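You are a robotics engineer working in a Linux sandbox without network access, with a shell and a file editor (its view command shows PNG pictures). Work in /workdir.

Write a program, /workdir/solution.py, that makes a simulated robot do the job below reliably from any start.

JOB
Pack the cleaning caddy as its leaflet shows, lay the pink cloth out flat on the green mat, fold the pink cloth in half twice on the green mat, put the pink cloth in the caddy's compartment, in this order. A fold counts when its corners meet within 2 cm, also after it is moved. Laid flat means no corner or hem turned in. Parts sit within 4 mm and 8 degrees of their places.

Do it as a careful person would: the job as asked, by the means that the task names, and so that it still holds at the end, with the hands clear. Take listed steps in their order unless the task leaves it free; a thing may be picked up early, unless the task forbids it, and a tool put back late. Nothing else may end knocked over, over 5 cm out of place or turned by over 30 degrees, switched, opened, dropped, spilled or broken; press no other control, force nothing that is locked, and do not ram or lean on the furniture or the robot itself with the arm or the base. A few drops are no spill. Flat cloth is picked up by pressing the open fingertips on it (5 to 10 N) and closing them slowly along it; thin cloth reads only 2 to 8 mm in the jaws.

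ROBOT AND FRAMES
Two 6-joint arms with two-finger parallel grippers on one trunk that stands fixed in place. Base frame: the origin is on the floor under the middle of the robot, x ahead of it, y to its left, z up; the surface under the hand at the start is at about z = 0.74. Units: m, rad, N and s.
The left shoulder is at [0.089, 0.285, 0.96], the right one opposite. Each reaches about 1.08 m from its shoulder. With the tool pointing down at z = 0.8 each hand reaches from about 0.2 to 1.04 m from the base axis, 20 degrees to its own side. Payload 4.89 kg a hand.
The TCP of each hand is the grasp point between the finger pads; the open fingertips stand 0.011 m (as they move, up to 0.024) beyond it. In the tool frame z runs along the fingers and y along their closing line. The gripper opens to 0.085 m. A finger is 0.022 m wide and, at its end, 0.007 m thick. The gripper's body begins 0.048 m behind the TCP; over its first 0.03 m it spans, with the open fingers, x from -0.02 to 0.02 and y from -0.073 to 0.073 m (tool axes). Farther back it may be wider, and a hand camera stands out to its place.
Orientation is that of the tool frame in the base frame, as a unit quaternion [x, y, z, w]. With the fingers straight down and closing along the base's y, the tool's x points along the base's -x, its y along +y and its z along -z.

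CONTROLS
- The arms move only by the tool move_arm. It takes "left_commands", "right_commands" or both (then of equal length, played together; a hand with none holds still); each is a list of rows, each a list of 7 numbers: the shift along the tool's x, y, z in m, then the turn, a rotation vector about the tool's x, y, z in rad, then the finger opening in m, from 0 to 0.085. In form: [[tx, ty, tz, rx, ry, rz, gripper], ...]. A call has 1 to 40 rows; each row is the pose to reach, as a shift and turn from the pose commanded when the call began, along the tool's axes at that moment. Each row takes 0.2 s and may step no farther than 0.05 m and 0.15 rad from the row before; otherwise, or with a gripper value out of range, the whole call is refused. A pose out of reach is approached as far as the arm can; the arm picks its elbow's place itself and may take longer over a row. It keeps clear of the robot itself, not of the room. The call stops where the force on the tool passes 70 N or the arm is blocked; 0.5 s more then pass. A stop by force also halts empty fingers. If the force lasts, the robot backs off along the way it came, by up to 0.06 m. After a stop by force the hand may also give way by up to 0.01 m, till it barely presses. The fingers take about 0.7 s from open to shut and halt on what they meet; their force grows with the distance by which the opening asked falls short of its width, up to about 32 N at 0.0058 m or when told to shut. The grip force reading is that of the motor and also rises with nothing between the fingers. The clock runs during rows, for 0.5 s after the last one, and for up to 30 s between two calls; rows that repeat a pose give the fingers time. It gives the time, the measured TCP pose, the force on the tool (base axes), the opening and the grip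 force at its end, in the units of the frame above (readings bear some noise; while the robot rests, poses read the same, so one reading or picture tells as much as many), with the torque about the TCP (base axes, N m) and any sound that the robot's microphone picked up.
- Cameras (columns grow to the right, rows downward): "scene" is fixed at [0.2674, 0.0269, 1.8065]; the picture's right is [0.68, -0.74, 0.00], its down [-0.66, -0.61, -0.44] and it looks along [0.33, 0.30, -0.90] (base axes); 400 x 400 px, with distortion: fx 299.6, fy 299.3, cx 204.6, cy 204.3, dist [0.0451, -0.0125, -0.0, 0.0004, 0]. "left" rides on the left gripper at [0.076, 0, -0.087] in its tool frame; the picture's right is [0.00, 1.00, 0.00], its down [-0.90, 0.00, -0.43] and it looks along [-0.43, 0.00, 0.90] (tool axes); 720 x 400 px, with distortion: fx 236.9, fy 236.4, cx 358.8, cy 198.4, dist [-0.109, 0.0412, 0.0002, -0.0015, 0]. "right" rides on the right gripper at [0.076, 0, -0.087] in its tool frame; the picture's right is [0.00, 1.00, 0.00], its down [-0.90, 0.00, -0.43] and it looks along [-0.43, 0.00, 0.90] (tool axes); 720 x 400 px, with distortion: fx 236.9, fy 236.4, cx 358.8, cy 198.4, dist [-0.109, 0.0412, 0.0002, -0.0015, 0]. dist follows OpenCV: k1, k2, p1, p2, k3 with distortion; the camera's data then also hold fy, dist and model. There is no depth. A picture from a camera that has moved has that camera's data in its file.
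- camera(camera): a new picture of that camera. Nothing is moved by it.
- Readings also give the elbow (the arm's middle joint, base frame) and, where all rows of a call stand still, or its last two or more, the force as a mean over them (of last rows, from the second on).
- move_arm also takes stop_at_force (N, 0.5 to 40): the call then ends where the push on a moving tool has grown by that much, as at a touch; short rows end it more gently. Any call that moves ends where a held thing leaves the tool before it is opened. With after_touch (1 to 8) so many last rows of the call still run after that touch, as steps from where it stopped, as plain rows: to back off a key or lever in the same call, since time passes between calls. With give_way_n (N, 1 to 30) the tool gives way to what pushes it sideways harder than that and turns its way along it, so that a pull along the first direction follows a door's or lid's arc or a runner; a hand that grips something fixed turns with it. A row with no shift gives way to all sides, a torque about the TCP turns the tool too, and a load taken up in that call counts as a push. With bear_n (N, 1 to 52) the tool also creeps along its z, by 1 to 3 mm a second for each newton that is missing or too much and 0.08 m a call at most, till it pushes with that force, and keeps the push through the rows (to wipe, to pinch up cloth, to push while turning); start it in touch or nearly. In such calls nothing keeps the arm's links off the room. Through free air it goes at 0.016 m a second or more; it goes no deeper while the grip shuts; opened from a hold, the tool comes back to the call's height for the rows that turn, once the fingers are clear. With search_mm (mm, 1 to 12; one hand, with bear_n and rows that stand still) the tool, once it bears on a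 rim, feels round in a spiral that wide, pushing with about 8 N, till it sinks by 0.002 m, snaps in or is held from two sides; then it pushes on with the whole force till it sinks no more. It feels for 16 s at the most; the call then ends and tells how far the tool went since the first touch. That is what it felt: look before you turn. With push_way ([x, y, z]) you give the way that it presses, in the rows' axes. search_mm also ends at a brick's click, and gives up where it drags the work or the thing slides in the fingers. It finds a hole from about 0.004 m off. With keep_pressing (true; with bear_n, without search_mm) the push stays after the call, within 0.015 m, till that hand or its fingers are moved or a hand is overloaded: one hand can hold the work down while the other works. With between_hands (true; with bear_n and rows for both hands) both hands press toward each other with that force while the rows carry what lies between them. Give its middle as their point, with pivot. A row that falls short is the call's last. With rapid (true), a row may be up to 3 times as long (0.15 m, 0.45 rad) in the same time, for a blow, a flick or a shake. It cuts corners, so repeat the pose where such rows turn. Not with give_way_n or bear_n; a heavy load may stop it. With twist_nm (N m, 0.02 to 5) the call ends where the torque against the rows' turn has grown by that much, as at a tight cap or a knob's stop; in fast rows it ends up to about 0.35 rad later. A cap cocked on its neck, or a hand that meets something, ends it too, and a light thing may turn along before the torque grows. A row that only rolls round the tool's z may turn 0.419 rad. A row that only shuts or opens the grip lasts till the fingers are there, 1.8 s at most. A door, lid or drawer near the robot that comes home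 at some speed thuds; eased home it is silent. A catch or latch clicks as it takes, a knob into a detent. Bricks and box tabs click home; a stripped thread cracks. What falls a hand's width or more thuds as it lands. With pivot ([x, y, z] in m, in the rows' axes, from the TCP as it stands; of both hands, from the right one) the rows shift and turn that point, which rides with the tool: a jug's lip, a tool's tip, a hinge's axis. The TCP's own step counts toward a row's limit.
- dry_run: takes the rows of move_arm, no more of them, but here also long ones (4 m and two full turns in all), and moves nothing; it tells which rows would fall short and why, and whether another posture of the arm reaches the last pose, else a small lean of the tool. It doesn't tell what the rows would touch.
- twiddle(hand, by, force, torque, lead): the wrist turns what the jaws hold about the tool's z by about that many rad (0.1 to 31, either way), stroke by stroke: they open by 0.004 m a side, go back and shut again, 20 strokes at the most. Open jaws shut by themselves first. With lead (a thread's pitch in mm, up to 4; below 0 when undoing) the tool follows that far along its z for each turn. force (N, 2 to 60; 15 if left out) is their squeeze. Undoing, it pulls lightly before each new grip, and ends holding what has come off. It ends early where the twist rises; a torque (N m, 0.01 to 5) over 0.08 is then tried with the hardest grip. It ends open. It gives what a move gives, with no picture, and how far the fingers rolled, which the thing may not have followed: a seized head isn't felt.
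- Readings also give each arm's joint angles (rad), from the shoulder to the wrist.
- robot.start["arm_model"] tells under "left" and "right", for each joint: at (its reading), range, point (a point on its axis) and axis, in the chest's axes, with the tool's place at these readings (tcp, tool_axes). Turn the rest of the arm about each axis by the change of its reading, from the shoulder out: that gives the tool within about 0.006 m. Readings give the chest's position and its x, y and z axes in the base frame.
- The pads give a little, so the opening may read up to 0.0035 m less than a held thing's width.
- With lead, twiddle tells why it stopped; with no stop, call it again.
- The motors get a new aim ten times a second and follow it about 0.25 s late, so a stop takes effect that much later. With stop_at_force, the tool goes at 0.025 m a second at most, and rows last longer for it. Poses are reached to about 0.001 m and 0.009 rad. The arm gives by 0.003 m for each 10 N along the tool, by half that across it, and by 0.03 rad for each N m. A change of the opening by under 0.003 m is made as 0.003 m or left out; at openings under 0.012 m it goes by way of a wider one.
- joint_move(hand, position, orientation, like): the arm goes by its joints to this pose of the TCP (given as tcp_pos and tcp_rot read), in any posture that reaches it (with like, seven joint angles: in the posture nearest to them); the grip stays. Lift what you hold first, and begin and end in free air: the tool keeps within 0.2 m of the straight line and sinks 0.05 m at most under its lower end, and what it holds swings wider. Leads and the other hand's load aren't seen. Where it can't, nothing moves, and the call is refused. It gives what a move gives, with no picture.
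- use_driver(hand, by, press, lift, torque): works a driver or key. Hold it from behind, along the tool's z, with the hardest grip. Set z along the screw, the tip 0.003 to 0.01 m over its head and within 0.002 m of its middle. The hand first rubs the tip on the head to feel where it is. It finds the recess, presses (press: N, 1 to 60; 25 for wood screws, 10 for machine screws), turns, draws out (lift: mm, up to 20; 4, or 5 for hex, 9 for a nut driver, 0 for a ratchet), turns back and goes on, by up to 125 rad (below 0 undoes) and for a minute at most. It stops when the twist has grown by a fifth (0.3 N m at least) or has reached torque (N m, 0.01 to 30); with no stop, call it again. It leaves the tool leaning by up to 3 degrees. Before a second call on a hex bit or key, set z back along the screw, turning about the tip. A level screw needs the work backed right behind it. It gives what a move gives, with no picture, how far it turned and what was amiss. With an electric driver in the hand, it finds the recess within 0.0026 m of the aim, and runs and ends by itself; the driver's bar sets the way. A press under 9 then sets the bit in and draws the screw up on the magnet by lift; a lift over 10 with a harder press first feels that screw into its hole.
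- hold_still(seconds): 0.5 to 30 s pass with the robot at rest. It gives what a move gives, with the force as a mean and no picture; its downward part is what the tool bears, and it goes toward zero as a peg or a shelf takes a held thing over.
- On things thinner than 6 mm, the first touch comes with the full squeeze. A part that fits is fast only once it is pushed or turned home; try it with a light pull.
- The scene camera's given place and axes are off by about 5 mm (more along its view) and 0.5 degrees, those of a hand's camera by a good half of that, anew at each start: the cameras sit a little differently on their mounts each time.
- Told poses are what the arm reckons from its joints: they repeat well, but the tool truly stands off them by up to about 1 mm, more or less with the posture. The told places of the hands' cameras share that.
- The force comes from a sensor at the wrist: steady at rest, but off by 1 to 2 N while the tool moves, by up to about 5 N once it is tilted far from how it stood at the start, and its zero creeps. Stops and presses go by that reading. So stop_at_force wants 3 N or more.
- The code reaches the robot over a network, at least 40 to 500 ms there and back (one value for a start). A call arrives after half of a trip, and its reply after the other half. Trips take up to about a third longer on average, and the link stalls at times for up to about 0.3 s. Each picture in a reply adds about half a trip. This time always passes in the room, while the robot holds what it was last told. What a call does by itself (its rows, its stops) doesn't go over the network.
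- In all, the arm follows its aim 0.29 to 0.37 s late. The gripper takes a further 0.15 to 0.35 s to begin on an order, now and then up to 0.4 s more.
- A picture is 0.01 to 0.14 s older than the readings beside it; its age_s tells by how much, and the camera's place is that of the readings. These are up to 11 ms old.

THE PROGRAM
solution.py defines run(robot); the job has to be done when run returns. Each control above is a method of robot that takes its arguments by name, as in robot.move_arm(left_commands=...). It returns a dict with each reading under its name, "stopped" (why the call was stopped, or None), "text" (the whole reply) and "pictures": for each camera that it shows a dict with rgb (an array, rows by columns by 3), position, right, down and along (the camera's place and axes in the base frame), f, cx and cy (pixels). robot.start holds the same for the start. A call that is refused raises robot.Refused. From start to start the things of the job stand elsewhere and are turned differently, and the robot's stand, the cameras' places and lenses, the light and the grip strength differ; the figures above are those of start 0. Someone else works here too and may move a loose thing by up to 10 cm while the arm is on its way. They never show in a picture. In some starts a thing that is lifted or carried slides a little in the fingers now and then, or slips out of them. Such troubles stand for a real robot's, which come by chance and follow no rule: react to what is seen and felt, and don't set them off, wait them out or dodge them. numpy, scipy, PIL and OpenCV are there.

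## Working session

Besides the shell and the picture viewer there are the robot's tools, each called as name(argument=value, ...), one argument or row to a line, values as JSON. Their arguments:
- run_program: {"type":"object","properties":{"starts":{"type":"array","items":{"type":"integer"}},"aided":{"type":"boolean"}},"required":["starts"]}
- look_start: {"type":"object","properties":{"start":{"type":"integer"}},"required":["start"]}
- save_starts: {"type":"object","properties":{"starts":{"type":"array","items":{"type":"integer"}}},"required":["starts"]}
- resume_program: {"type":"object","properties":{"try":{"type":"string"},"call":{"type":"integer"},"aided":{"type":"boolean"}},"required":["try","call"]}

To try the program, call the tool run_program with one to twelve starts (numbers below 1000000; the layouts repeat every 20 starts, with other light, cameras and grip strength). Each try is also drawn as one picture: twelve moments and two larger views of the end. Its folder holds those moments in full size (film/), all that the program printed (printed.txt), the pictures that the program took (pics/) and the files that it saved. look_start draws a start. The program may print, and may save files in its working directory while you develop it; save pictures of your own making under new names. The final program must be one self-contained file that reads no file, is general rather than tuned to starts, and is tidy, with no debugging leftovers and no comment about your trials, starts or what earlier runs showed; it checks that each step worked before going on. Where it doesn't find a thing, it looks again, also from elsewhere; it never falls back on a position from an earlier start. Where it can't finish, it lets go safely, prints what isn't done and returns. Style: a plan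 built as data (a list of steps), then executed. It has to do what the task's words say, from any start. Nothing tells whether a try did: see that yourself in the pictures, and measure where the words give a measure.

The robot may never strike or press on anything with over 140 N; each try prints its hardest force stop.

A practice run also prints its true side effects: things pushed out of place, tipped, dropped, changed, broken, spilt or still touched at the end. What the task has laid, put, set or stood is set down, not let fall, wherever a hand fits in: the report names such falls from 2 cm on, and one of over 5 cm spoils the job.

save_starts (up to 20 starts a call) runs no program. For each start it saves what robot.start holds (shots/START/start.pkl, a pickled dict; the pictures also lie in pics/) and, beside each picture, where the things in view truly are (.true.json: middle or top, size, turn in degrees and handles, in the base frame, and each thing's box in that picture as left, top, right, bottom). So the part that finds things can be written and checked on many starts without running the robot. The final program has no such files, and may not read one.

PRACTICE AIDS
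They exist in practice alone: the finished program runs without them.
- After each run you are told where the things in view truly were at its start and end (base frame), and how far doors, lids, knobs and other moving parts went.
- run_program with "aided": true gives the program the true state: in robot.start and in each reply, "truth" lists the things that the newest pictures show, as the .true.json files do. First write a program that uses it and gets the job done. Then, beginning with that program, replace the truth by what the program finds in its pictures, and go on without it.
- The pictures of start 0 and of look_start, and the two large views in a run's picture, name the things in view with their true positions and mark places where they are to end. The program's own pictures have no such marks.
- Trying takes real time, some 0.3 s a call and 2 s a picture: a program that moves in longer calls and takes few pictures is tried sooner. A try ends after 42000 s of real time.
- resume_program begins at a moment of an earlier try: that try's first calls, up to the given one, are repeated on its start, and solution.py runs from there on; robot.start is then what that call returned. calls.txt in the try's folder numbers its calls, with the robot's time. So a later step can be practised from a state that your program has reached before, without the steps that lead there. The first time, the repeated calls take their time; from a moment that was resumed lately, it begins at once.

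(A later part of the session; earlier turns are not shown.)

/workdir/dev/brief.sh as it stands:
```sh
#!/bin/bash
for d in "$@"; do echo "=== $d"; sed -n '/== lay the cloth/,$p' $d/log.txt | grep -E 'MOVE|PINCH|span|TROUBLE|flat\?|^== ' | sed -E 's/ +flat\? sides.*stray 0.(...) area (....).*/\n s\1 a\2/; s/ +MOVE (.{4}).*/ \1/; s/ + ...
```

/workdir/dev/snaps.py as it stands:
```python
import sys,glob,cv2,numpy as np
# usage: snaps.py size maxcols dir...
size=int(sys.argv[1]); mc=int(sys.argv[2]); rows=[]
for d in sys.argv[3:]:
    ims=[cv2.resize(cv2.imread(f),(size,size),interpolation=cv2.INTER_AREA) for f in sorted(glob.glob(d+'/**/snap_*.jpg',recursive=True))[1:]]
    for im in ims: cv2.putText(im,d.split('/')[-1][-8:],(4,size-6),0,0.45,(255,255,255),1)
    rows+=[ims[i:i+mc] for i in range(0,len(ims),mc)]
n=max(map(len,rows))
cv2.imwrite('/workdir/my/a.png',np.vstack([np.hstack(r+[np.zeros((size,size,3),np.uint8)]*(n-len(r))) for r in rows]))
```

resume_program(
  try="032_start301",
  call=171,
  aided=true,
)

```text
start 301: the program ran to its end; ended at 646 s after 76 calls; force stops 0; side effects: none; picture: runs/038_start301/film.png
truly, at the start (base frame, m): alcohol bottle middle [0.556, 0.574, 0.789], turned -53.0 degrees; contact cleaner can middle [0.526, 0.287, 0.792], turned 127.0 degrees; swab tube middle [0.489, 0.531, 0.785], turned -112.0 degrees; flux pen middle [0.533, 0.389, 0.799], turned -90.0 degrees; grease pot middle [0.519, 0.069, 0.765], turned -143.0 degrees; solder tube middle [0.729, 0.187, 0.783], turned 54.0 degrees; pink cloth middle [0.771, -0.018, 0.759], its own corners [[0.732, -0.047, 0.741], [0.704, 0.018, 0.761], [0.694, -0.006, 0.764], [0.894, -0.104, 0.754]], 24% lying open; green mat top [0.798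, -0.012, 0.74], turned 90.0 degrees; caddy's compartment top [0.71, 0.373, 0.745], turned 90.0 degrees; direction contact pad middle [0.523, -0.25, 0.75], turned -90.0 degrees; cleaning caddy middle [0.71, 0.435, 0.755], turned -90.0 degrees; direction key middle [0.713, -0.265, 0.747], turned -90.0 degrees; menu key middle [0.773, -0.215, 0.747], turned -90.0 degrees; front shell middle [0.613, -0.315, 0.752], turned -90.0 degrees; button contact pad middle [0.523, -0.325, 0.75], turned -90.0 degrees; menu key middle [0.773, -0.265, 0.747], turned -90.0 degrees
truly, at the end (base frame, m): alcohol bottle middle [0.775, 0.566, 0.794], turned -53.0 degrees; contact cleaner can middle [0.775, 0.507, 0.797], turned 127.0 degrees; swab tube middle [0.709, 0.565, 0.79], turned -112.0 degrees; flux pen middle [0.71, 0.507, 0.804], turned -90.0 degrees; grease pot middle [0.643, 0.565, 0.77], turned -143.0 degrees; solder tube middle [0.644, 0.507, 0.788], turned 54.0 degrees; pink cloth middle [0.693, 0.038, 0.744], its own corners [[0.806, 0.155, 0.768], [0.557, 0.103, 0.741], [0.558, -0.104, 0.742], [0.799, -0.083, 0.772]], 72% lying open; green mat top [0.798, -0.012, 0.74], turned 90.0 degrees; caddy's compartment top [0.71, 0.373, 0.745], turned 90.0 degrees; menu key middle [0.773, -0.215, 0.747], turned -90.0 degrees; menu key middle [0.773, -0.265, 0.747], turned -90.0 degrees; direction key middle [0.713, -0.265, 0.747], turned -90.0 degrees; front shell middle [0.613, -0.315, 0.752], turned -90.0 degrees; direction contact pad middle [0.523, -0.25, 0.75], turned -90.0 degrees; leaflet middle [1.022, 0.357, 0.873], turned -90.0 degrees; cleaning caddy middle [0.71, 0.435, 0.755], turned -90.0 degrees
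clock 646.0
```

```bash
cd /workdir; ls runs/038_start301; grep -vE '^#[0-9]+ pic' runs/038_start301/log.txt | cut -c1-230; python3 dev/snaps.py 400 4 runs/038_start301
```

```text
calls.txt
cloth.pkl
film
film.pkl
film.png
log.txt
pics
printed.txt
snap_01.jpg
snap_02.jpg
snap_03.jpg
snap_04.jpg
snap_05.jpg
snap_06.jpg
snap_07.jpg
snap_08.jpg
solution.py
   part [0.118]
#1 t=404.6 l[0.7373, 0.0324, 0.9428] F[-0.9, 0.9, 0.2] w0.0852 r[0.4164, -0.3078, 1.0603] F[-0.5, 0.4, -0.4] w0.0848  (6s)
   TRUE seen 1 [[0.821, -0.122, 0.741], [0.828, 0.173, 0.748], [0.533, 0.187, 0.741], [0.524, -0.107, 0.741]] 01 295 23 294 03 297 12 295 02 422 13 413 open 0.99
   part [0.119]
#3 t=407.3 l[0.6416, 0.0303, 1.1131] F[0.0, 0.2, -0.5] w0.0852 r[0.4165, -0.3078, 1.0601] F[-0.2, 0.0, -0.6] w0.0848  (5s)
   TRUE seen 2 [[0.821, -0.122, 0.741], [0.828, 0.173, 0.748], [0.533, 0.187, 0.741], [0.524, -0.107, 0.741]] 01 295 23 294 03 297 12 295 02 422 13 413 open 0.99
   flat? sides [0.295 0.296 0.296 0.293] stray 0.004 area 1.009 [0.003 0.    0.    0.003]
   corner depths [ 3.   0.6 -0.4  1.2]
   brush depth -0.000 gap 0.000 [0.826 0.171] [0.73 0.69]
   part [0.012]
#5 t=411.3 l[0.8084, 0.1564, 0.7724] F[-0.3, -0.3, 0.6] w0.0120 r[0.4154, -0.3083, 1.0594] F[-0.6, 0.1, -0.3] w0.0848  (8s)
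#7 t=416.1 l[0.8217, 0.1664, 0.7638] F[0.4, -1.3, 6.0] M[-0.11, 0.14, 0.05] w0.0420 bear_n=5  (23s)
   TRUE worked [[0.821, -0.122, 0.741], [0.829, 0.173, 0.748], [0.533, 0.187, 0.741], [0.524, -0.107, 0.741]] 01 295 23 294 03 297 12 296 02 422 13 414 open 0.99
   part [0.009]
#9 t=419.5 l[0.7362, 0.0283, 0.9394] F[-0.9, 0.9, 0.0] w0.0852 r[0.4162, -0.3076, 1.0604] F[-0.3, 0.5, -0.4] w0.0848  (10s)
   TRUE seen 3 [[0.821, -0.122, 0.741], [0.828, 0.173, 0.747], [0.533, 0.187, 0.741], [0.524, -0.107, 0.741]] 01 295 23 294 03 297 12 295 02 422 13 413 open 1.0
   part [0.119]
#11 t=422.2 l[0.6411, 0.0321, 1.1126] F[-0.2, 0.3, -0.7] w0.0852 r[0.4161, -0.308, 1.0598] F[-0.5, 0.5, -0.9] w0.0848  (5s)
   TRUE seen 4 [[0.821, -0.122, 0.741], [0.828, 0.173, 0.747], [0.533, 0.187, 0.741], [0.524, -0.107, 0.741]] 01 295 23 294 03 297 12 295 02 422 13 413 open 1.0
   flat? sides [0.295 0.296 0.297 0.294] stray 0.004 area 1.010 [0.003 0.    0.    0.003]
   corner depths [ 2.3  0.1 -0.2  0.9]
   no way for (21, 11) 0.9
   no way for (11, 21) 0.9
   FACE -1.0
   CHOICE (32, 21) 0.89 93/0.93/3mm 82/0.95/2mm *85/0.95/3mm *88/0.93/4mm
MOVE spread
#13 t=427.1 l[0.811, 0.1537, 0.7694] F[0.0, -0.2, 0.9] w0.0404 r[0.5492, 0.1649, 0.7693] F[-0.7, 0.1, -0.1] w0.0404  (10s)
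#14 t=431.7 l[0.8103, 0.1534, 0.7654] F[-1.2, 0.5, 6.0] M[-0.03, 0.08, 0.01] w0.0000 r[0.5509, 0.1647, 0.7666] F[2.0, 1.3, 6.1] M[-0.01, -0.13, -0.02] w0.0023 bear_n=7  (32s)
   PINCH left try 0 open 0.040 w 0.0000 corner 1 27mm
   PINCH right try 0 open 0.040 w 0.0023 corner 2 23mm
#15 t=433.6 l[0.8102, 0.1533, 0.7659] F[0.6, 0.2, 2.3] w0.0148  (17s)
#16 t=434.6 l[0.8096, 0.1532, 0.7867] F[-1.1, 0.8, -0.1] w0.0148  (8s)
#17 t=436.2 l[0.807, 0.1519, 0.7688] F[0.0, 0.2, 0.0] w0.0449  (12s)
#18 t=444.1 l[0.8075, 0.1518, 0.7655] F[-4.8, 0.1, 7.9] M[-0.05, 0.03, -0.02] w0.0036 bear_n=7  (73s)
   PINCH left try 1 open 0.045 w 0.0036 corner 1 35mm
#19 t=449.0 l[0.6058, 0.1478, 1.0911] F[0.3, 0.0, -0.7] w0.0016 r[0.6078, -0.085, 1.089] F[-0.6, 0.6, -0.7] w0.0023  (45s)
#20 t=451.4 l[0.6057, 0.161, 1.0907] F[0.0, -2.8, 0.1] w0.0016 r[0.6075, -0.0982, 1.0894] F[-0.2, 3.2, -0.3] w0.0023 stop_at_force=4 STOP stopped in row 8 (left hand): the force on the tool changed by as much as was asked; the com
   span 0.259
   lay leeway 0.0208
#21 t=455.4 l[0.3861, 0.1562, 1.0453] F[-0.3, -0.2, -0.2] w0.0016 r[0.3869, -0.0958, 1.0435] F[-0.4, 1.4, -0.7] w0.0023  (33s)
   HANG l [219, 39, 278, 342] r [358, 252, 26, 264] drop [214, 37, -1, 261]
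#22 t=460.7 l[0.7755, 0.1564, 0.7696] F[-0.2, 0.3, 0.4] w0.0016 r[0.776, -0.0928, 0.7718] F[-0.8, 0.5, -0.2] w0.0023  (53s)
   TRUE laid [[0.578, 0.167, 0.743], [0.757, 0.166, 0.766], [0.775, -0.119, 0.753], [0.534, -0.066, 0.745]] 01 180 23 247 03 237 12 286 02 347 13 322 open 0.74
#23 t=462.4 l[0.7754, 0.1563, 0.7696] F[-0.3, 0.4, 0.3] w0.0396 r[0.7759, -0.0928, 0.7719] F[-0.7, 0.4, -0.2] w0.0404  (13s)
#24 t=463.6 l[0.7751, 0.1565, 0.8394] F[0.0, 0.1, -0.6] w0.0396 r[0.7753, -0.0933, 0.8417] F[-0.2, 0.0, -0.6] w0.0404  (6s)
   part [0.06]
#25 t=467.2 l[0.6423, 0.0316, 1.1132] F[-0.1, 0.2, -0.1] w0.0852 r[0.4164, -0.3088, 1.0598] F[-0.5, 0.3, -0.1] w0.0852  (8s)
   TRUE seen 5 [[0.581, 0.167, 0.743], [0.741, 0.168, 0.744], [0.762, -0.114, 0.757], [0.534, -0.065, 0.745]] 01 160 23 234 03 237 12 283 02 335 13 312 open 0.74
   flat? sides [0.269 0.262 0.266 0.225] stray 0.008 area 0.749 [0.144 0.122 0.174 0.151]
   FACE -1.0
   CHOICE (26, 0) 0.33 *92/0.75/2mm 80/0.75/15mm 116/0.23/66mm 123/0.13/40mm *92/0.75/24mm
   MOVE spread
#27 t=471.1 l[0.5999, 0.1724, 0.7701] F[-0.3, 0.1, 0.0] w0.0404 r[0.5536, -0.0554, 0.7689] F[-0.4, 0.2, 0.0] w0.0400  (9s)
#28 t=479.8 l[0.6001, 0.1713, 0.766] F[-0.4, -2.4, 7.2] M[-0.07, -0.05, 0.03] w0.0032 r[0.5539, -0.0547, 0.7663] F[-0.6, 1.0, 5.8] M[0.04, -0.09, -0.02] w0.0012 bear_n=7  (85s)
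   PINCH left try 0 open 0.040 w 0.0032 corner 0 8mm
   PINCH right try 0 open 0.040 w 0.0012 corner 3 22mm
#29 t=481.6 r[0.5539, -0.0547, 0.7668] F[-0.8, 0.2, -0.1] w0.0148  (18s)
#30 t=482.7 r[0.553, -0.0564, 0.7878] F[-0.9, -0.2, -0.8] w0.0148  (10s)
#31 t=484.3 r[0.5563, -0.0522, 0.7686] F[-0.7, 0.2, -0.4] w0.0449  (16s)
#32 t=492.4 r[0.5569, -0.0501, 0.7666] F[0.8, 4.9, 6.0] M[0.15, -0.15, -0.02] w0.0032 bear_n=7  (80s)
   PINCH right try 1 open 0.045 w 0.0032 corner 3 28mm
#33 t=496.3 l[0.6081, 0.1306, 1.09] F[0.0, 0.6, 0.6] w0.0032 r[0.607, -0.0699, 1.091] F[-0.6, 0.4, -0.9] w0.0029  (34s)
#34 t=499.1 l[0.6085, 0.1501, 1.0901] F[0.2, -0.7, 0.2] w0.0032 r[0.6067, -0.0887, 1.0909] F[-0.5, 1.4, -0.3] w0.0020 stop_at_force=4 STOP stopped in row 10 (left hand): the force on the tool changed by as much as was asked; the c
   span 0.239
   lay leeway 0.0208
#35 t=503.1 l[0.3861, 0.1468, 1.0437] F[0.4, 0.7, 0.1] w0.0032 r[0.3869, -0.0848, 1.0447] F[-0.5, 0.3, -0.1] w0.0020  (29s)
   HANG l [9, 249, 350, 242] r [237, 294, 247, 20] drop [-7, 234, 243, 15]
#36 t=508.3 l[0.7761, 0.1452, 0.7734] F[0.3, 0.6, 2.2] w0.0032 r[0.7765, -0.0854, 0.7724] F[-0.2, 0.5, 0.0] w0.0020  (37s)
   TRUE laid [[0.776, 0.15, 0.755], [0.543, 0.12, 0.741], [0.549, -0.118, 0.741], [0.762, -0.096, 0.743]] 01 235 23 214 03 247 12 238 02 351 13 308 open 0.71
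#37 t=510.0 l[0.7764, 0.145, 0.7721] F[-0.1, 0.4, 0.5] w0.0400 r[0.776, -0.0855, 0.7721] F[-0.3, 0.3, 0.1] w0.0400  (10s)
#38 t=511.2 l[0.7765, 0.145, 0.842] F[0.1, 0.3, -0.4] w0.0400 r[0.7759, -0.0858, 0.8413] F[-0.6, 0.8, -0.7] w0.0400  (3s)
   part [0.059]
#39 t=514.8 l[0.6418, 0.0296, 1.1131] F[-0.5, 0.2, 0.1] w0.0852 r[0.415, -0.3084, 1.0588] F[-0.5, 0.4, 0.1] w0.0852  (6s)
   TRUE seen 6 [[0.773, 0.146, 0.775], [0.543, 0.12, 0.741], [0.55, -0.118, 0.741], [0.755, -0.089, 0.746]] 01 234 23 207 03 237 12 238 02 347 13 298 open 0.72
   flat? sides [0.261 0.269 0.255 0.238] stray 0.029 area 0.757 [0.146 0.127 0.158 0.119]
   FACE -1.0
   CHOICE (33, 6) 0.53 *87/0.91/3mm 119/0.16/28mm 117/0.19/28mm 54/0.54/20mm *87/0.93/24mm
   MOVE spread
#41 t=518.7 l[0.5581, 0.1273, 0.7695] F[-0.5, 0.6, 0.2] w0.0404 r[0.5655, -0.1047, 0.7692] F[-0.4, 0.3, 0.1] w0.0396  (7s)
#42 t=527.4 l[0.5585, 0.1261, 0.7667] F[-0.2, -1.0, 6.8] M[-0.13, -0.04, 0.02] w0.0020 r[0.5663, -0.1032, 0.7664] F[-1.7, 3.0, 6.9] M[0.15, -0.06, 0.0] w0.0029 bear_n=7  (86s)
   PINCH left try 0 open 0.040 w 0.0020 corner 1 9mm
   PINCH right try 0 open 0.040 w 0.0029 corner 2 18mm
#43 t=529.2 l[0.5586, 0.1262, 0.7672] F[0.3, 1.0, 2.5] w0.0144  (17s)
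#44 t=530.2 l[0.5582, 0.1269, 0.7891] F[0.0, 0.5, -0.3] w0.0144  (9s)
#45 t=531.9 l[0.5613, 0.1246, 0.7683] F[-0.2, 0.8, -0.1] w0.0456  (12s)
#46 t=540.3 l[0.5619, 0.1234, 0.7667] F[0.6, -1.6, 7.2] M[-0.12, 0.03, -0.01] w0.0036 bear_n=7  (80s)
   PINCH left try 1 open 0.045 w 0.0036 corner 1 16mm
#47 t=543.4 l[0.6059, 0.1319, 1.0921] F[0.8, 0.3, -0.2] w0.0032 r[0.6065, -0.0686, 1.0906] F[-0.7, 0.1, -0.6] w0.0029  (27s)
#48 t=546.1 l[0.6063, 0.1492, 1.0921] F[0.3, -0.8, -0.1] w0.0032 r[0.6071, -0.0874, 1.0907] F[-0.4, 1.7, -0.3] w0.0029 stop_at_force=4 STOP stopped in row 10 (right hand): the force on the tool changed by as much as was asked; the
   span 0.237
   lay leeway 0.0208
#49 t=550.0 l[0.3856, 0.1455, 1.044] F[0.0, 0.2, -0.3] w0.0032 r[0.3856, -0.0834, 1.0437] F[0.0, -0.1, -0.1] w0.0029  (34s)
   HANG l [246, 27, 232, 341] r [320, 234, 3, 248] drop [245, 26, -1, 247]
#50 t=555.3 l[0.7761, 0.1464, 0.773] F[-0.1, 0.1, 0.4] w0.0032 r[0.7764, -0.0824, 0.7727] F[-0.6, 0.8, 1.8] w0.0029  (46s)
   TRUE laid [[0.558, 0.158, 0.743], [0.753, 0.151, 0.744], [0.776, -0.089, 0.751], [0.54, -0.08, 0.742]] 01 195 23 236 03 239 12 241 02 330 13 314 open 0.73
#51 t=557.0 l[0.7761, 0.1465, 0.7719] F[0.4, 0.7, 0.0] w0.0400 r[0.7766, -0.0823, 0.7718] F[-0.6, 0.2, -0.1] w0.0400  (14s)
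#52 t=558.4 l[0.7759, 0.1463, 0.8419] F[-0.3, 0.4, 0.2] w0.0400 r[0.7764, -0.0824, 0.8419] F[-0.2, 0.4, -0.7] w0.0400  (8s)
   part [0.06]
#53 t=562.0 l[0.6421, 0.0316, 1.1133] F[-0.3, 0.6, 0.2] w0.0852 r[0.4178, -0.3092, 1.0622] F[-0.9, 0.4, -0.2] w0.0852  (7s)
   TRUE seen 7 [[0.557, 0.158, 0.744], [0.747, 0.154, 0.743], [0.763, -0.093, 0.752], [0.539, -0.08, 0.742]] 01 190 23 225 03 239 12 248 02 325 13 313 open 0.74
   flat? sides [0.27  0.261 0.255 0.244] stray 0.013 area 0.759 [0.145 0.142 0.163 0.149]
   FACE -1.0
   CHOICE (26, 0) 0.48 *90/0.94/2mm 99/0.59/16mm 83/0.72/37mm *90/0.89/22mm
   MOVE spread
#55 t=567.1 l[0.5696, 0.1626, 0.7704] F[-0.2, 0.6, -0.2] w0.0400 r[0.5555, -0.0674, 0.769] F[-0.5, 0.7, -0.4] w0.0404  (13s)
#56 t=579.7 l[0.57, 0.1618, 0.766] F[0.6, -1.4, 7.0] M[-0.13, 0.02, 0.01] w0.0023 r[0.5558, -0.0667, 0.7664] F[0.1, 1.3, 5.8] M[0.09, -0.15, 0.0] w0.0012 bear_n=7  (95s)
   PINCH left try 0 open 0.040 w 0.0023 corner 0 23mm
   PINCH right try 0 open 0.040 w 0.0012 corner 3 24mm
#57 t=581.6 r[0.5554, -0.0668, 0.7669] F[-0.7, -0.1, 0.0] w0.0148  (15s)
#58 t=582.6 r[0.5558, -0.0677, 0.788] F[-0.6, 0.7, -0.4] w0.0152  (7s)
#59 t=584.2 r[0.5585, -0.0647, 0.7688] F[-0.7, 0.3, 0.4] w0.0452  (11s)
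#60 t=592.5 r[0.5585, -0.0632, 0.7663] F[-1.1, 3.3, 6.5] M[0.1, -0.02, -0.03] w0.0029 bear_n=7  (70s)
   PINCH right try 1 open 0.045 w 0.0029 corner 3 30mm
#61 t=595.6 l[0.6054, 0.131, 1.0907] F[0.1, -0.2, 0.1] w0.0023 r[0.6067, -0.0699, 1.0912] F[-0.8, 0.5, 0.0] w0.0023  (27s)
#62 t=598.6 l[0.6051, 0.1525, 1.091] F[0.1, -0.9, 0.1] w0.0023 r[0.607, -0.0896, 1.0913] F[-0.6, 1.5, -0.3] w0.0023 stop_at_force=4 STOP stopped in row 11 (right hand): the force on the tool changed by as much as was asked; the co
   span 0.242
   lay leeway 0.0208
#63 t=602.5 l[0.3869, 0.1495, 1.0438] F[0.5, 0.9, 0.5] w0.0023 r[0.386, -0.0874, 1.0438] F[-0.5, 0.2, -0.2] w0.0023  (35s)
   HANG l [24, 242, 349, 247] r [251, 286, 247, 23] drop [-20, 232, 247, 19]
#64 t=607.8 l[0.7758, 0.1463, 0.7721] F[0.3, 0.1, 2.2] w0.0023 r[0.7761, -0.0874, 0.772] F[-0.2, 0.4, 1.0] w0.0023  (44s)
   TRUE laid [[0.776, 0.16, 0.768], [0.547, 0.096, 0.741], [0.549, -0.108, 0.741], [0.762, -0.095, 0.742]] 01 239 23 213 03 257 12 204 02 352 13 288 open 0.69
#65 t=609.5 l[0.7756, 0.1464, 0.7712] F[0.0, 0.5, 0.8] w0.0404 r[0.7759, -0.0872, 0.7709] F[-0.5, 0.6, -0.2] w0.0404  (14s)
#66 t=610.7 l[0.7757, 0.1465, 0.8409] F[-0.1, 0.1, -0.7] w0.0404 r[0.7758, -0.0873, 0.8414] F[-0.5, 0.2, -0.8] w0.0404  (8s)
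   part [0.059]
#67 t=614.5 l[0.6413, 0.0305, 1.1123] F[-0.1, 0.4, -0.3] w0.0848 r[0.4161, -0.3068, 1.0602] F[-0.4, 0.2, -0.7] w0.0848  (9s)
   TRUE seen 8 [[0.769, 0.154, 0.784], [0.547, 0.096, 0.741], [0.551, -0.11, 0.742], [0.78, -0.094, 0.758]] 01 233 23 230 03 250 12 206 02 345 13 301 open 0.73
   flat? sides [0.252 0.249 0.272 0.255] stray 0.016 area 0.766 [0.146 0.127 0.113 0.12 ]
   FACE 1.0
   CHOICE (27, 17) 0.41 89/0.91/3mm *89/0.72/30mm 142/0.03/31mm *88/0.70/11mm 90/0.94/37mm
   MOVE spread
#69 t=620.0 l[0.7685, 0.1398, 0.7694] F[-0.2, 0.4, 0.9] w0.0400 r[0.792, -0.0878, 0.7686] F[-0.5, 0.8, -0.3] w0.0400  (13s)
#70 t=628.4 l[0.7692, 0.1388, 0.7659] F[0.0, -0.6, 7.5] M[-0.18, 0.09, 0.05] w0.0040 r[0.7933, -0.0876, 0.7666] F[-0.4, 0.9, 6.8] M[0.05, -0.04, -0.02] w0.0029 bear_n=7  (112s)
   PINCH left try 0 open 0.040 w 0.0040 corner 0 33mm
   PINCH right try 0 open 0.040 w 0.0029 corner 3 26mm
#71 t=631.6 l[0.6073, 0.1326, 1.0912] F[-0.1, 0.1, 0.1] w0.0036 r[0.6066, -0.0694, 1.0904] F[-0.2, 0.3, -0.4] w0.0029  (38s)
#72 t=633.9 l[0.6069, 0.144, 1.0903] F[-0.2, -2.5, 0.1] w0.0036 r[0.6058, -0.0809, 1.0915] F[-0.6, 3.1, -0.1] w0.0029 stop_at_force=4 STOP stopped in row 7 (right hand): the force on the tool changed by as much as was asked; the c
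   span 0.225
   lay leeway 0.0208
#73 t=637.9 l[0.3864, 0.1395, 1.045] F[0.0, -0.2, 0.2] w0.0036 r[0.3861, -0.0783, 1.0438] F[-0.2, 0.3, -0.6] w0.0029  (40s)
   HANG l [34, 221, 317, 217] r [228, 290, 235, 27] drop [-32, 219, 233, -26]
#74 t=643.2 l[0.7765, 0.1397, 0.7727] F[0.2, 0.6, 0.3] w0.0036 r[0.7765, -0.0784, 0.7728] F[-0.5, 0.3, 0.1] w0.0029  (57s)
   TRUE laid [[0.784, 0.148, 0.781], [0.557, 0.103, 0.741], [0.558, -0.104, 0.742], [0.775, -0.077, 0.775]] 01 235 23 221 03 225 12 207 02 341 13 285 open 0.65
#75 t=644.8 l[0.7764, 0.1398, 0.7726] F[0.3, 0.4, 0.1] w0.0404 r[0.7764, -0.0783, 0.7727] F[-0.4, 0.2, -0.4] w0.0400  (14s)
#76 t=646.0 l[0.7759, 0.1396, 0.8414] F[0.4, 0.3, -0.4] w0.0404 r[0.7762, -0.0785, 0.8422] F[-0.2, 0.3, -1.1] w0.0400  (9s)
TROUBLE the cloth does not come to lie flat
```

View /workdir/my/a.png

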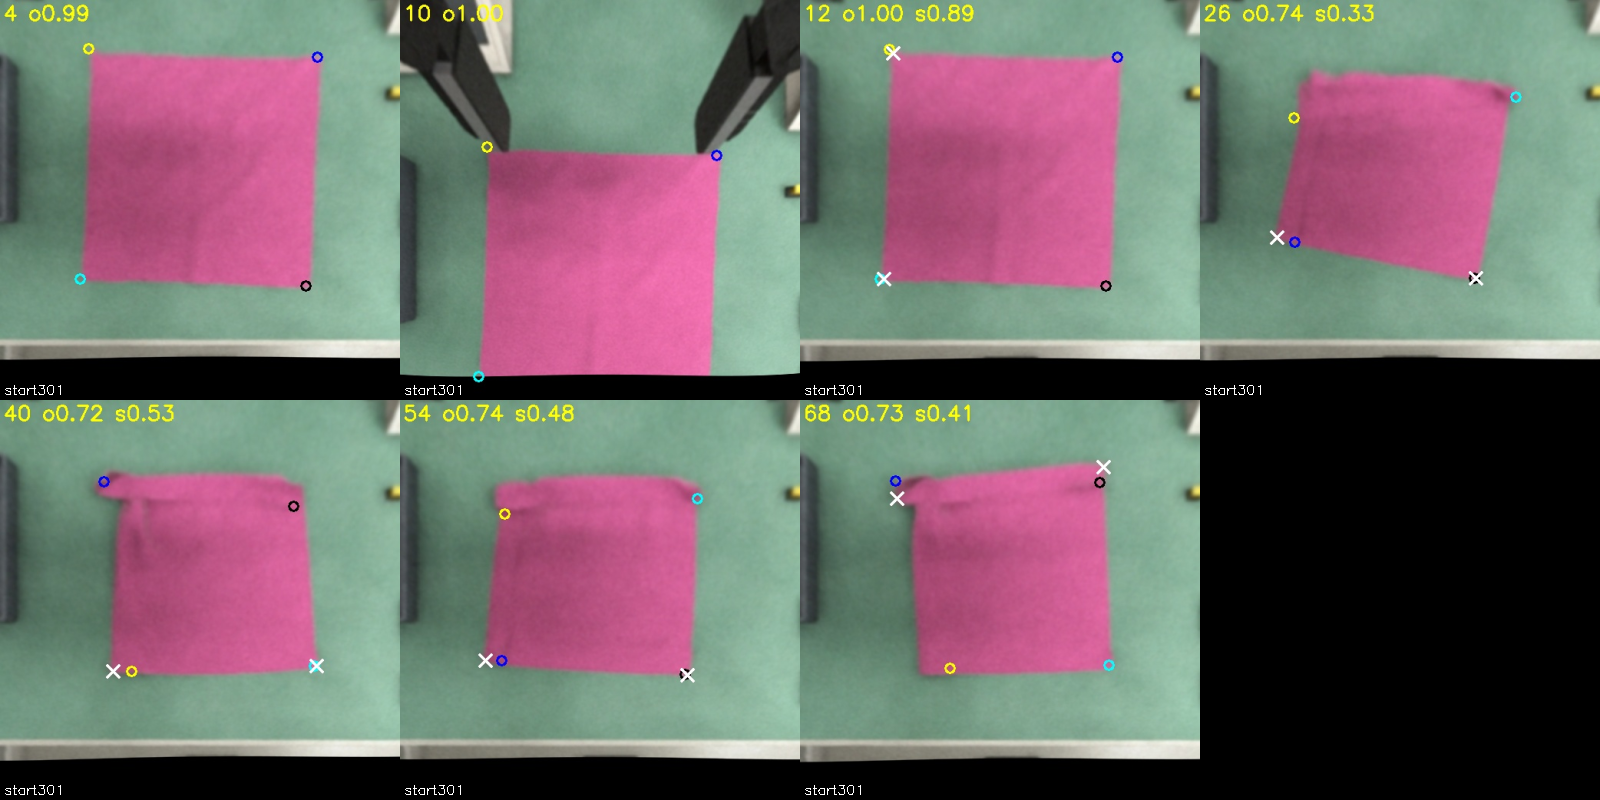

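```bash
cd /workdir; dev/brief.sh runs/032_start30[01346] runs/032_start308 runs/032_start310 | cut -c1-900; ls dev/v6; diff <(sed -n '/^def plan_spread/,/^def plan_shove/p' dev/v6/i_cloth.py) <(sed -n '/^def plan_spread/,/^def plan_shove/p' dev/i_cloth.py); ls runs | tail -70 | tr '\n' ' '; python3 dev/snaps.py 165 12 runs/032_start30[01346] runs/032_start308 runs/032_start310
```

```text
=== runs/032_start300
== lay the cloth out flat | s031 a0.24 pick l:w43c1@45 | s042 a0.39 pick l:w36c0@5 | s115 a0.42 pick l:w29c2@29 | s025 a0.35 spre l:w36c1@55 r:w24c0@21 sp244 -1 | s037 a0.50 spre l:w32c3@22 r:w36c0@22 sp235 1 | s035 a0.88 spre l:w36c3@26 r:w29c2@24 sp248 -1 | s023 a0.92 smoo | s021 a0.70 spre l:w43c0@28 r:w36c1@21 sp248 1 | s007 a0.93 smoo | s003 a0.99 == fold the cloth in half l:w29c0@131 r:w29c1@131 TROUBLE a hand has fallen short of its place == lay the cloth out flat | s004 a0.51 pick l:w40c3@111 | s015 a0.41 pick l:w32c1@24 | s089 a0.47 spre l:w40c1@60 r:w36c0@18 sp234 -1 | s035 a0.69 spre l:w29c2@29 r:w00c3@2 r:w19c3@13 r:w36c3@38 sp233 1 | s018 a0.74 spre l:w24c2@30 r:w00c1@26 r:w08c1@32 r:w29c1@40 sp253 -1 | s022 a0.83 smoo | s012 a0.88 spre l:w32c2@25 r:w48c3@27 sp253 1 | s010 a0.91 smoo | s033 a0.61 spre l:w40c2@30 r:w19c3@22 r:w60c3@24 sp239 1 | s019 a0.87 smoo | s024 a0.93 sp
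=== runs/032_start301
== lay the cloth out flat | s026 a0.24 pick r:w20c3@26 r:w16c3@34 r:w29c3@28 | s023 a0.44 spre l:w23c1@23 r:w29c0@78 sp318 -1 | s047 a0.85 spre l:w40c1@24 r:w32c0@29 sp236 1 | s012 a0.94 smoo | s003 a0.99 == fold the cloth in half l:w23c2@132 r:w23c3@132 TROUBLE a hand has fallen short of its place == lay the cloth out flat | s007 a0.51 pick l:w32c1@23 | s131 a0.56 spre l:w23c1@75 r:w23c0@26 sp290 1 | s007 a0.75 spre l:w32c2@30 r:w00c3@23 r:w32c3@28 sp255 -1 | s024 a0.87 smoo | s004 a0.95 smoo | s005 a0.93 spre l:w32c0@24 r:w00c3@21 r:w36c3@29 sp251 1 | s009 a0.88 smoo | s026 a0.92 smoo | s019 a0.96 spre l:w32c0@29 r:w20c1@20 r:w32c1@26 sp251 -1 | s025 a0.91 smoo | s019 a0.90 smoo TROUBLE the cloth does not come to lie flat 
=== runs/032_start303
== lay the cloth out flat | s035 a0.22 pick l:w27c3@18 | s061 a0.37 spre l:w27c1@25 r:w75c2@72 sp241 -1 | s064 a0.29 pick l:w27c1@28 | s018 a0.48 spre l:w37c0@45 r:w17c3@26 r:w31c3@17 sp252 -1 | s009 a0.56 spre l:w31c0@7 r:w27c3@33 sp227 1 | s010 a0.90 smoo | s004 a0.98 == fold the cloth in half l:w27c0@130 r:w27c2@131 == fold the cloth in half again l:w31c1@126 r:w44c1@181 TROUBLE the fold is not neat == lay the cloth out flat | s045 a0.30 pick l:w44c0@101 | s041 a0.32 spre l:w27c3@24 r:w48c2@26 sp243 1 | s028 a0.79 spre l:w31c0@6 r:w24c3@21 sp235 1 | s010 a0.83 smoo | s030 a0.59 spre l:w31c2@7 r:w27c3@18 sp262 -1 | s014 a0.89 smoo | s005 a0.91 smoo | s008 a0.93 spre l:w31c0@5 r:w24c3@24 sp239 1 | s009 a0.94 smoo | s005 a0.94 smoo | s008 a0.92 spre l:w27c1@27 r:w24c0@30 SLIP TROUBLE the cloth does not come to lie flat 
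=== runs/032_start304
== lay the cloth out flat | s037 a0.23 pick l:w28c3@29 | s023 a0.39 spre l:w39c2@74 r:w28c3@28 sp284 1 | s021 a0.62 spre l:w32c1@28 r:w28c2@23 sp257 -1 | s016 a0.86 smoo | s022 a0.88 spre l:w28c0@32 r:w23c1@23 sp247 -1 | s019 a0.92 smoo | s036 a0.49 spre l:w23c0@30 r:w23c1@24 sp249 -1 | s023 a0.87 smoo | s021 a0.89 spre l:w28c0@31 r:w32c1@26 sp246 -1 | s033 a0.87 spre l:w32c2@27 r:w28c1@25 sp245 1 | s011 a0.88 smoo TROUBLE the cloth does not come to lie flat 
=== runs/032_start306
== lay the cloth out flat | s081 a0.23 shov | s033 a0.25 pick l:w48c3@27 | s110 a0.44 pick l:w16c1@25 l:w29c1@33 | s040 a0.45 spre l:w32c1@27 r:w32c2@73 sp275 -1 | s041 a0.73 spre l:w32c0@29 r:w32c3@19 sp256 1 | s011 a0.83 smoo | s006 a0.87 spre l:w32c0@33 r:w00c1@23 r:w35c1@30 sp255 -1 | s037 a0.86 spre l:w32c1@25 r:w32c2@26 sp230 -1 | s036 a0.91 spre l:w51c0@26 r:w61c1@23 sp231 -1 | s038 a0.90 spre l:w45c3@18 r:w35c0@32 sp256 -1 | s015 a0.84 smoo TROUBLE the cloth does not come to lie flat 
=== runs/032_start308
== lay the cloth out flat | s036 a0.21 shov | s031 a0.24 pick l:w29c3@29 flat? sides [0.204 0.392 0.026 0.322] stray inf area 0.354 [0.36 0.358 0.354 0.364] spre l:w24c1@24 r:w31c2@43 sp238 -1 | s052 a0.56 spre l:w24c0@88 r:w24c3@25 sp294 1 | s010 a0.82 smoo | s017 a0.85 shov | s020 a0.88 smoo | s042 a0.90 spre l:w17c3@27 r:w29c2@23 l:w00c3@31 l:w29c3@43 sp265 1 | s012 a0.86 smoo | s007 a0.89 spre l:w24c0@27 r:w31c1@22 sp255 -1 | s006 a0.96 spre l:w17c3@26 r:w29c2@23 l:w41c3@32 sp250 1 TROUBLE the cloth does not come to lie flat == lay the cloth out flat | s010 a0.92 smoo | s004 a0.99 == fold the cloth in half l:w29c0@130 r:w29c1@130 == fold the cloth in half again l:w43c1@128 r:w24c1@181 == put the cloth in the compartment 
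=== runs/032_start310
== lay the cloth out flat | s028 a0.19 pick l:w32c3@23 | s096 a0.49 spre l:w24c0@68 r:w99c3@17 sp300 1 | s017 a0.66 spre l:w32c1@27 r:w28c2@24 sp257 -1 | s025 a0.89 smoo | s005 a0.95 smoo | s005 a0.96 == fold the cloth in half l:w28c1@130 r:w00c3@145 r:w28c3@131 TROUBLE a hand has fallen short of its place == lay the cloth out flat | s004 a0.50 pick l:w32c1@109 | s034 a0.40 pick l:w43c3@95 | s034 a0.32 pick l:w41c0@79 | s041 a0.26 pick l:w60c3@22 | s081 a0.39 spre l:w32c1@12 r:w28c0@25 sp267 -1 | s009 a0.79 spre l:w32c3@23 r:w36c0@24 SLIP | s017 a0.34 spre l:w41c3@82 r:w36c0@30 sp282 1 | s009 a0.70 spre l:w32c2@31 r:w20c3@25 r:w28c3@27 sp245 -1 | s007 a0.90 smoo | s012 a0.94 smoo | s011 a0.97 == fold the cloth in half l:w28c1@126 r:w28c3@114 TROUBLE a hand has fallen short of its place 
a_core.py
b_room.py
c_sight.py
d_items.py
e_common.py
f_bench.py
g_pack.py
h_outline.py
i_cloth.py
i_cloth_v1.py
i_cloth_v2.py
j_fold.py
k_plan.py
z_debug.py
1c1
< def plan_spread(bench, outline, first, second):
---
> def plan_spread(bench, outline, first, second, turn_over):
8,9c8,9
<         way = np.sign(cross2(chord, outline.middle - middle))
<         if abs(swing) > 2.0:
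---
>         face = np.sign(cross2(chord, outline.middle - middle))
>         if abs(swing) > 2.0 or (turn_over and face > 0):
13c13
<             yaws = {hand: spots[hand].yaw + swing + wrap(SIDE[hand] * (2 - way) * np.pi / 4 - angle_of(tips[hand].out) - swing)
---
>             yaws = {hand: spots[hand].yaw + swing + wrap(SIDE[hand] * (np.pi / 4 if face > 0 else TRIAL['flip']) - angle_of(tips[hand].out) - swing)
19c19
<                 xy = (middle + share * (zone.middle - [0.03 * way, 0] - middle)
---
>                 xy = (middle + share * (zone.middle - [0.03, 0] - middle)
24,26c24,27
<                 effort = abs(swing) - 2 * way + 0.5 * sum(abs(spots[hand].yaw) + abs(yaws[hand]) for hand in HANDS)
<                 plans.append((min(gap, 0.01) - 0.002 * effort, spots, lift, yaws, way))
<     return max(plans, key=lambda plan: plan[0])[1:] if plans else None
---
>                 effort = abs(swing) - 2 * face + 0.5 * sum(abs(spots[hand].yaw) + abs(yaws[hand]) for hand in HANDS)
>                 plans.append((min(gap, 0.01) - 0.002 * effort, spots, lift, yaws, face))
>     if plans: log('   FACE', max(plans, key=lambda plan: plan[0])[4])
>     return max(plans, key=lambda plan: plan[0])[1:4] if plans else None
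29c30
< def spread(bench, spots, lift, yaws, way):
---
> def spread(bench, spots, lift, yaws):
32c33
<     Going forward it is drawn over the bench's front edge, which turns out whatever is tucked under.
---
>     It is drawn up over the bench's front edge, which turns out whatever is tucked under.
40c41
<     log('   span %.3f way %d' % (span, way))
---
>     log('   span %.3f' % span)
43,48c44,46
<     start, end = (zone.front - 0.07, zone.front + 0.33) if way > 0 else (zone.back + 0.04, zone.front + 0.05)
<     ends = {hand: np.array([end, zone.middle[1] + SIDE[hand] * (span / 2 - 0.004)]) for hand in HANDS}
<     stations = dragging(np.interp(span, [0.27, 0.3], [0.255, 0.235]), abs(end - start))
<     if way > 0:
<         stations = stations[0], (end - start, 0.11, 0), (end - start - 0.11, 0.06, 0), stations[-1]
<     lay = {hand: laying_way(rig, hand, ends[hand], np.array([way, 0]), yaws[hand], stations) for hand in HANDS}
---
>     ends = {hand: np.array([zone.front + 0.32, zone.middle[1] + SIDE[hand] * (span / 2 - 0.004)]) for hand in HANDS}
>     stations = (0.39, 0.28, 0), (0.39, 0.11, 0), (0.28, 0.06, 0), (-0.01, 0.028, 0), (0, 0.007, 0)
>     lay = {hand: laying_way(rig, hand, ends[hand], heading(0), yaws[hand], stations) for hand in HANDS}
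015_start19 016_start19 017_start0 017_start3 018_start1 018_start12 018_start13 018_start2 018_start5 018_start6 018_start7 018_start9 019_start104 019_start105 019_start111 019_start115 019_start117 019_start118 020_start104 021_start200 021_start201 021_start202 021_start203 021_start204 021_start205 021_start206 021_start207 021_start208 021_start209 021_start210 021_start211 022_start212 022_start213 022_start214 022_start215 022_start216 022_start217 022_start218 022_start219 022_start220 022_start221 022_start222 022_start228 023_start19 024_start19 025_start19 026_start19 027_start19 028_start19 029_start19 030_start19 031_start19 032_start300 032_start301 032_start302 032_start303 032_start304 032_start305 032_start306 032_start307 032_start308 032_start309 032_start310 032_start311 033_start19 034_start19 035_start301 036_start301 037_start301 038_start301 
```

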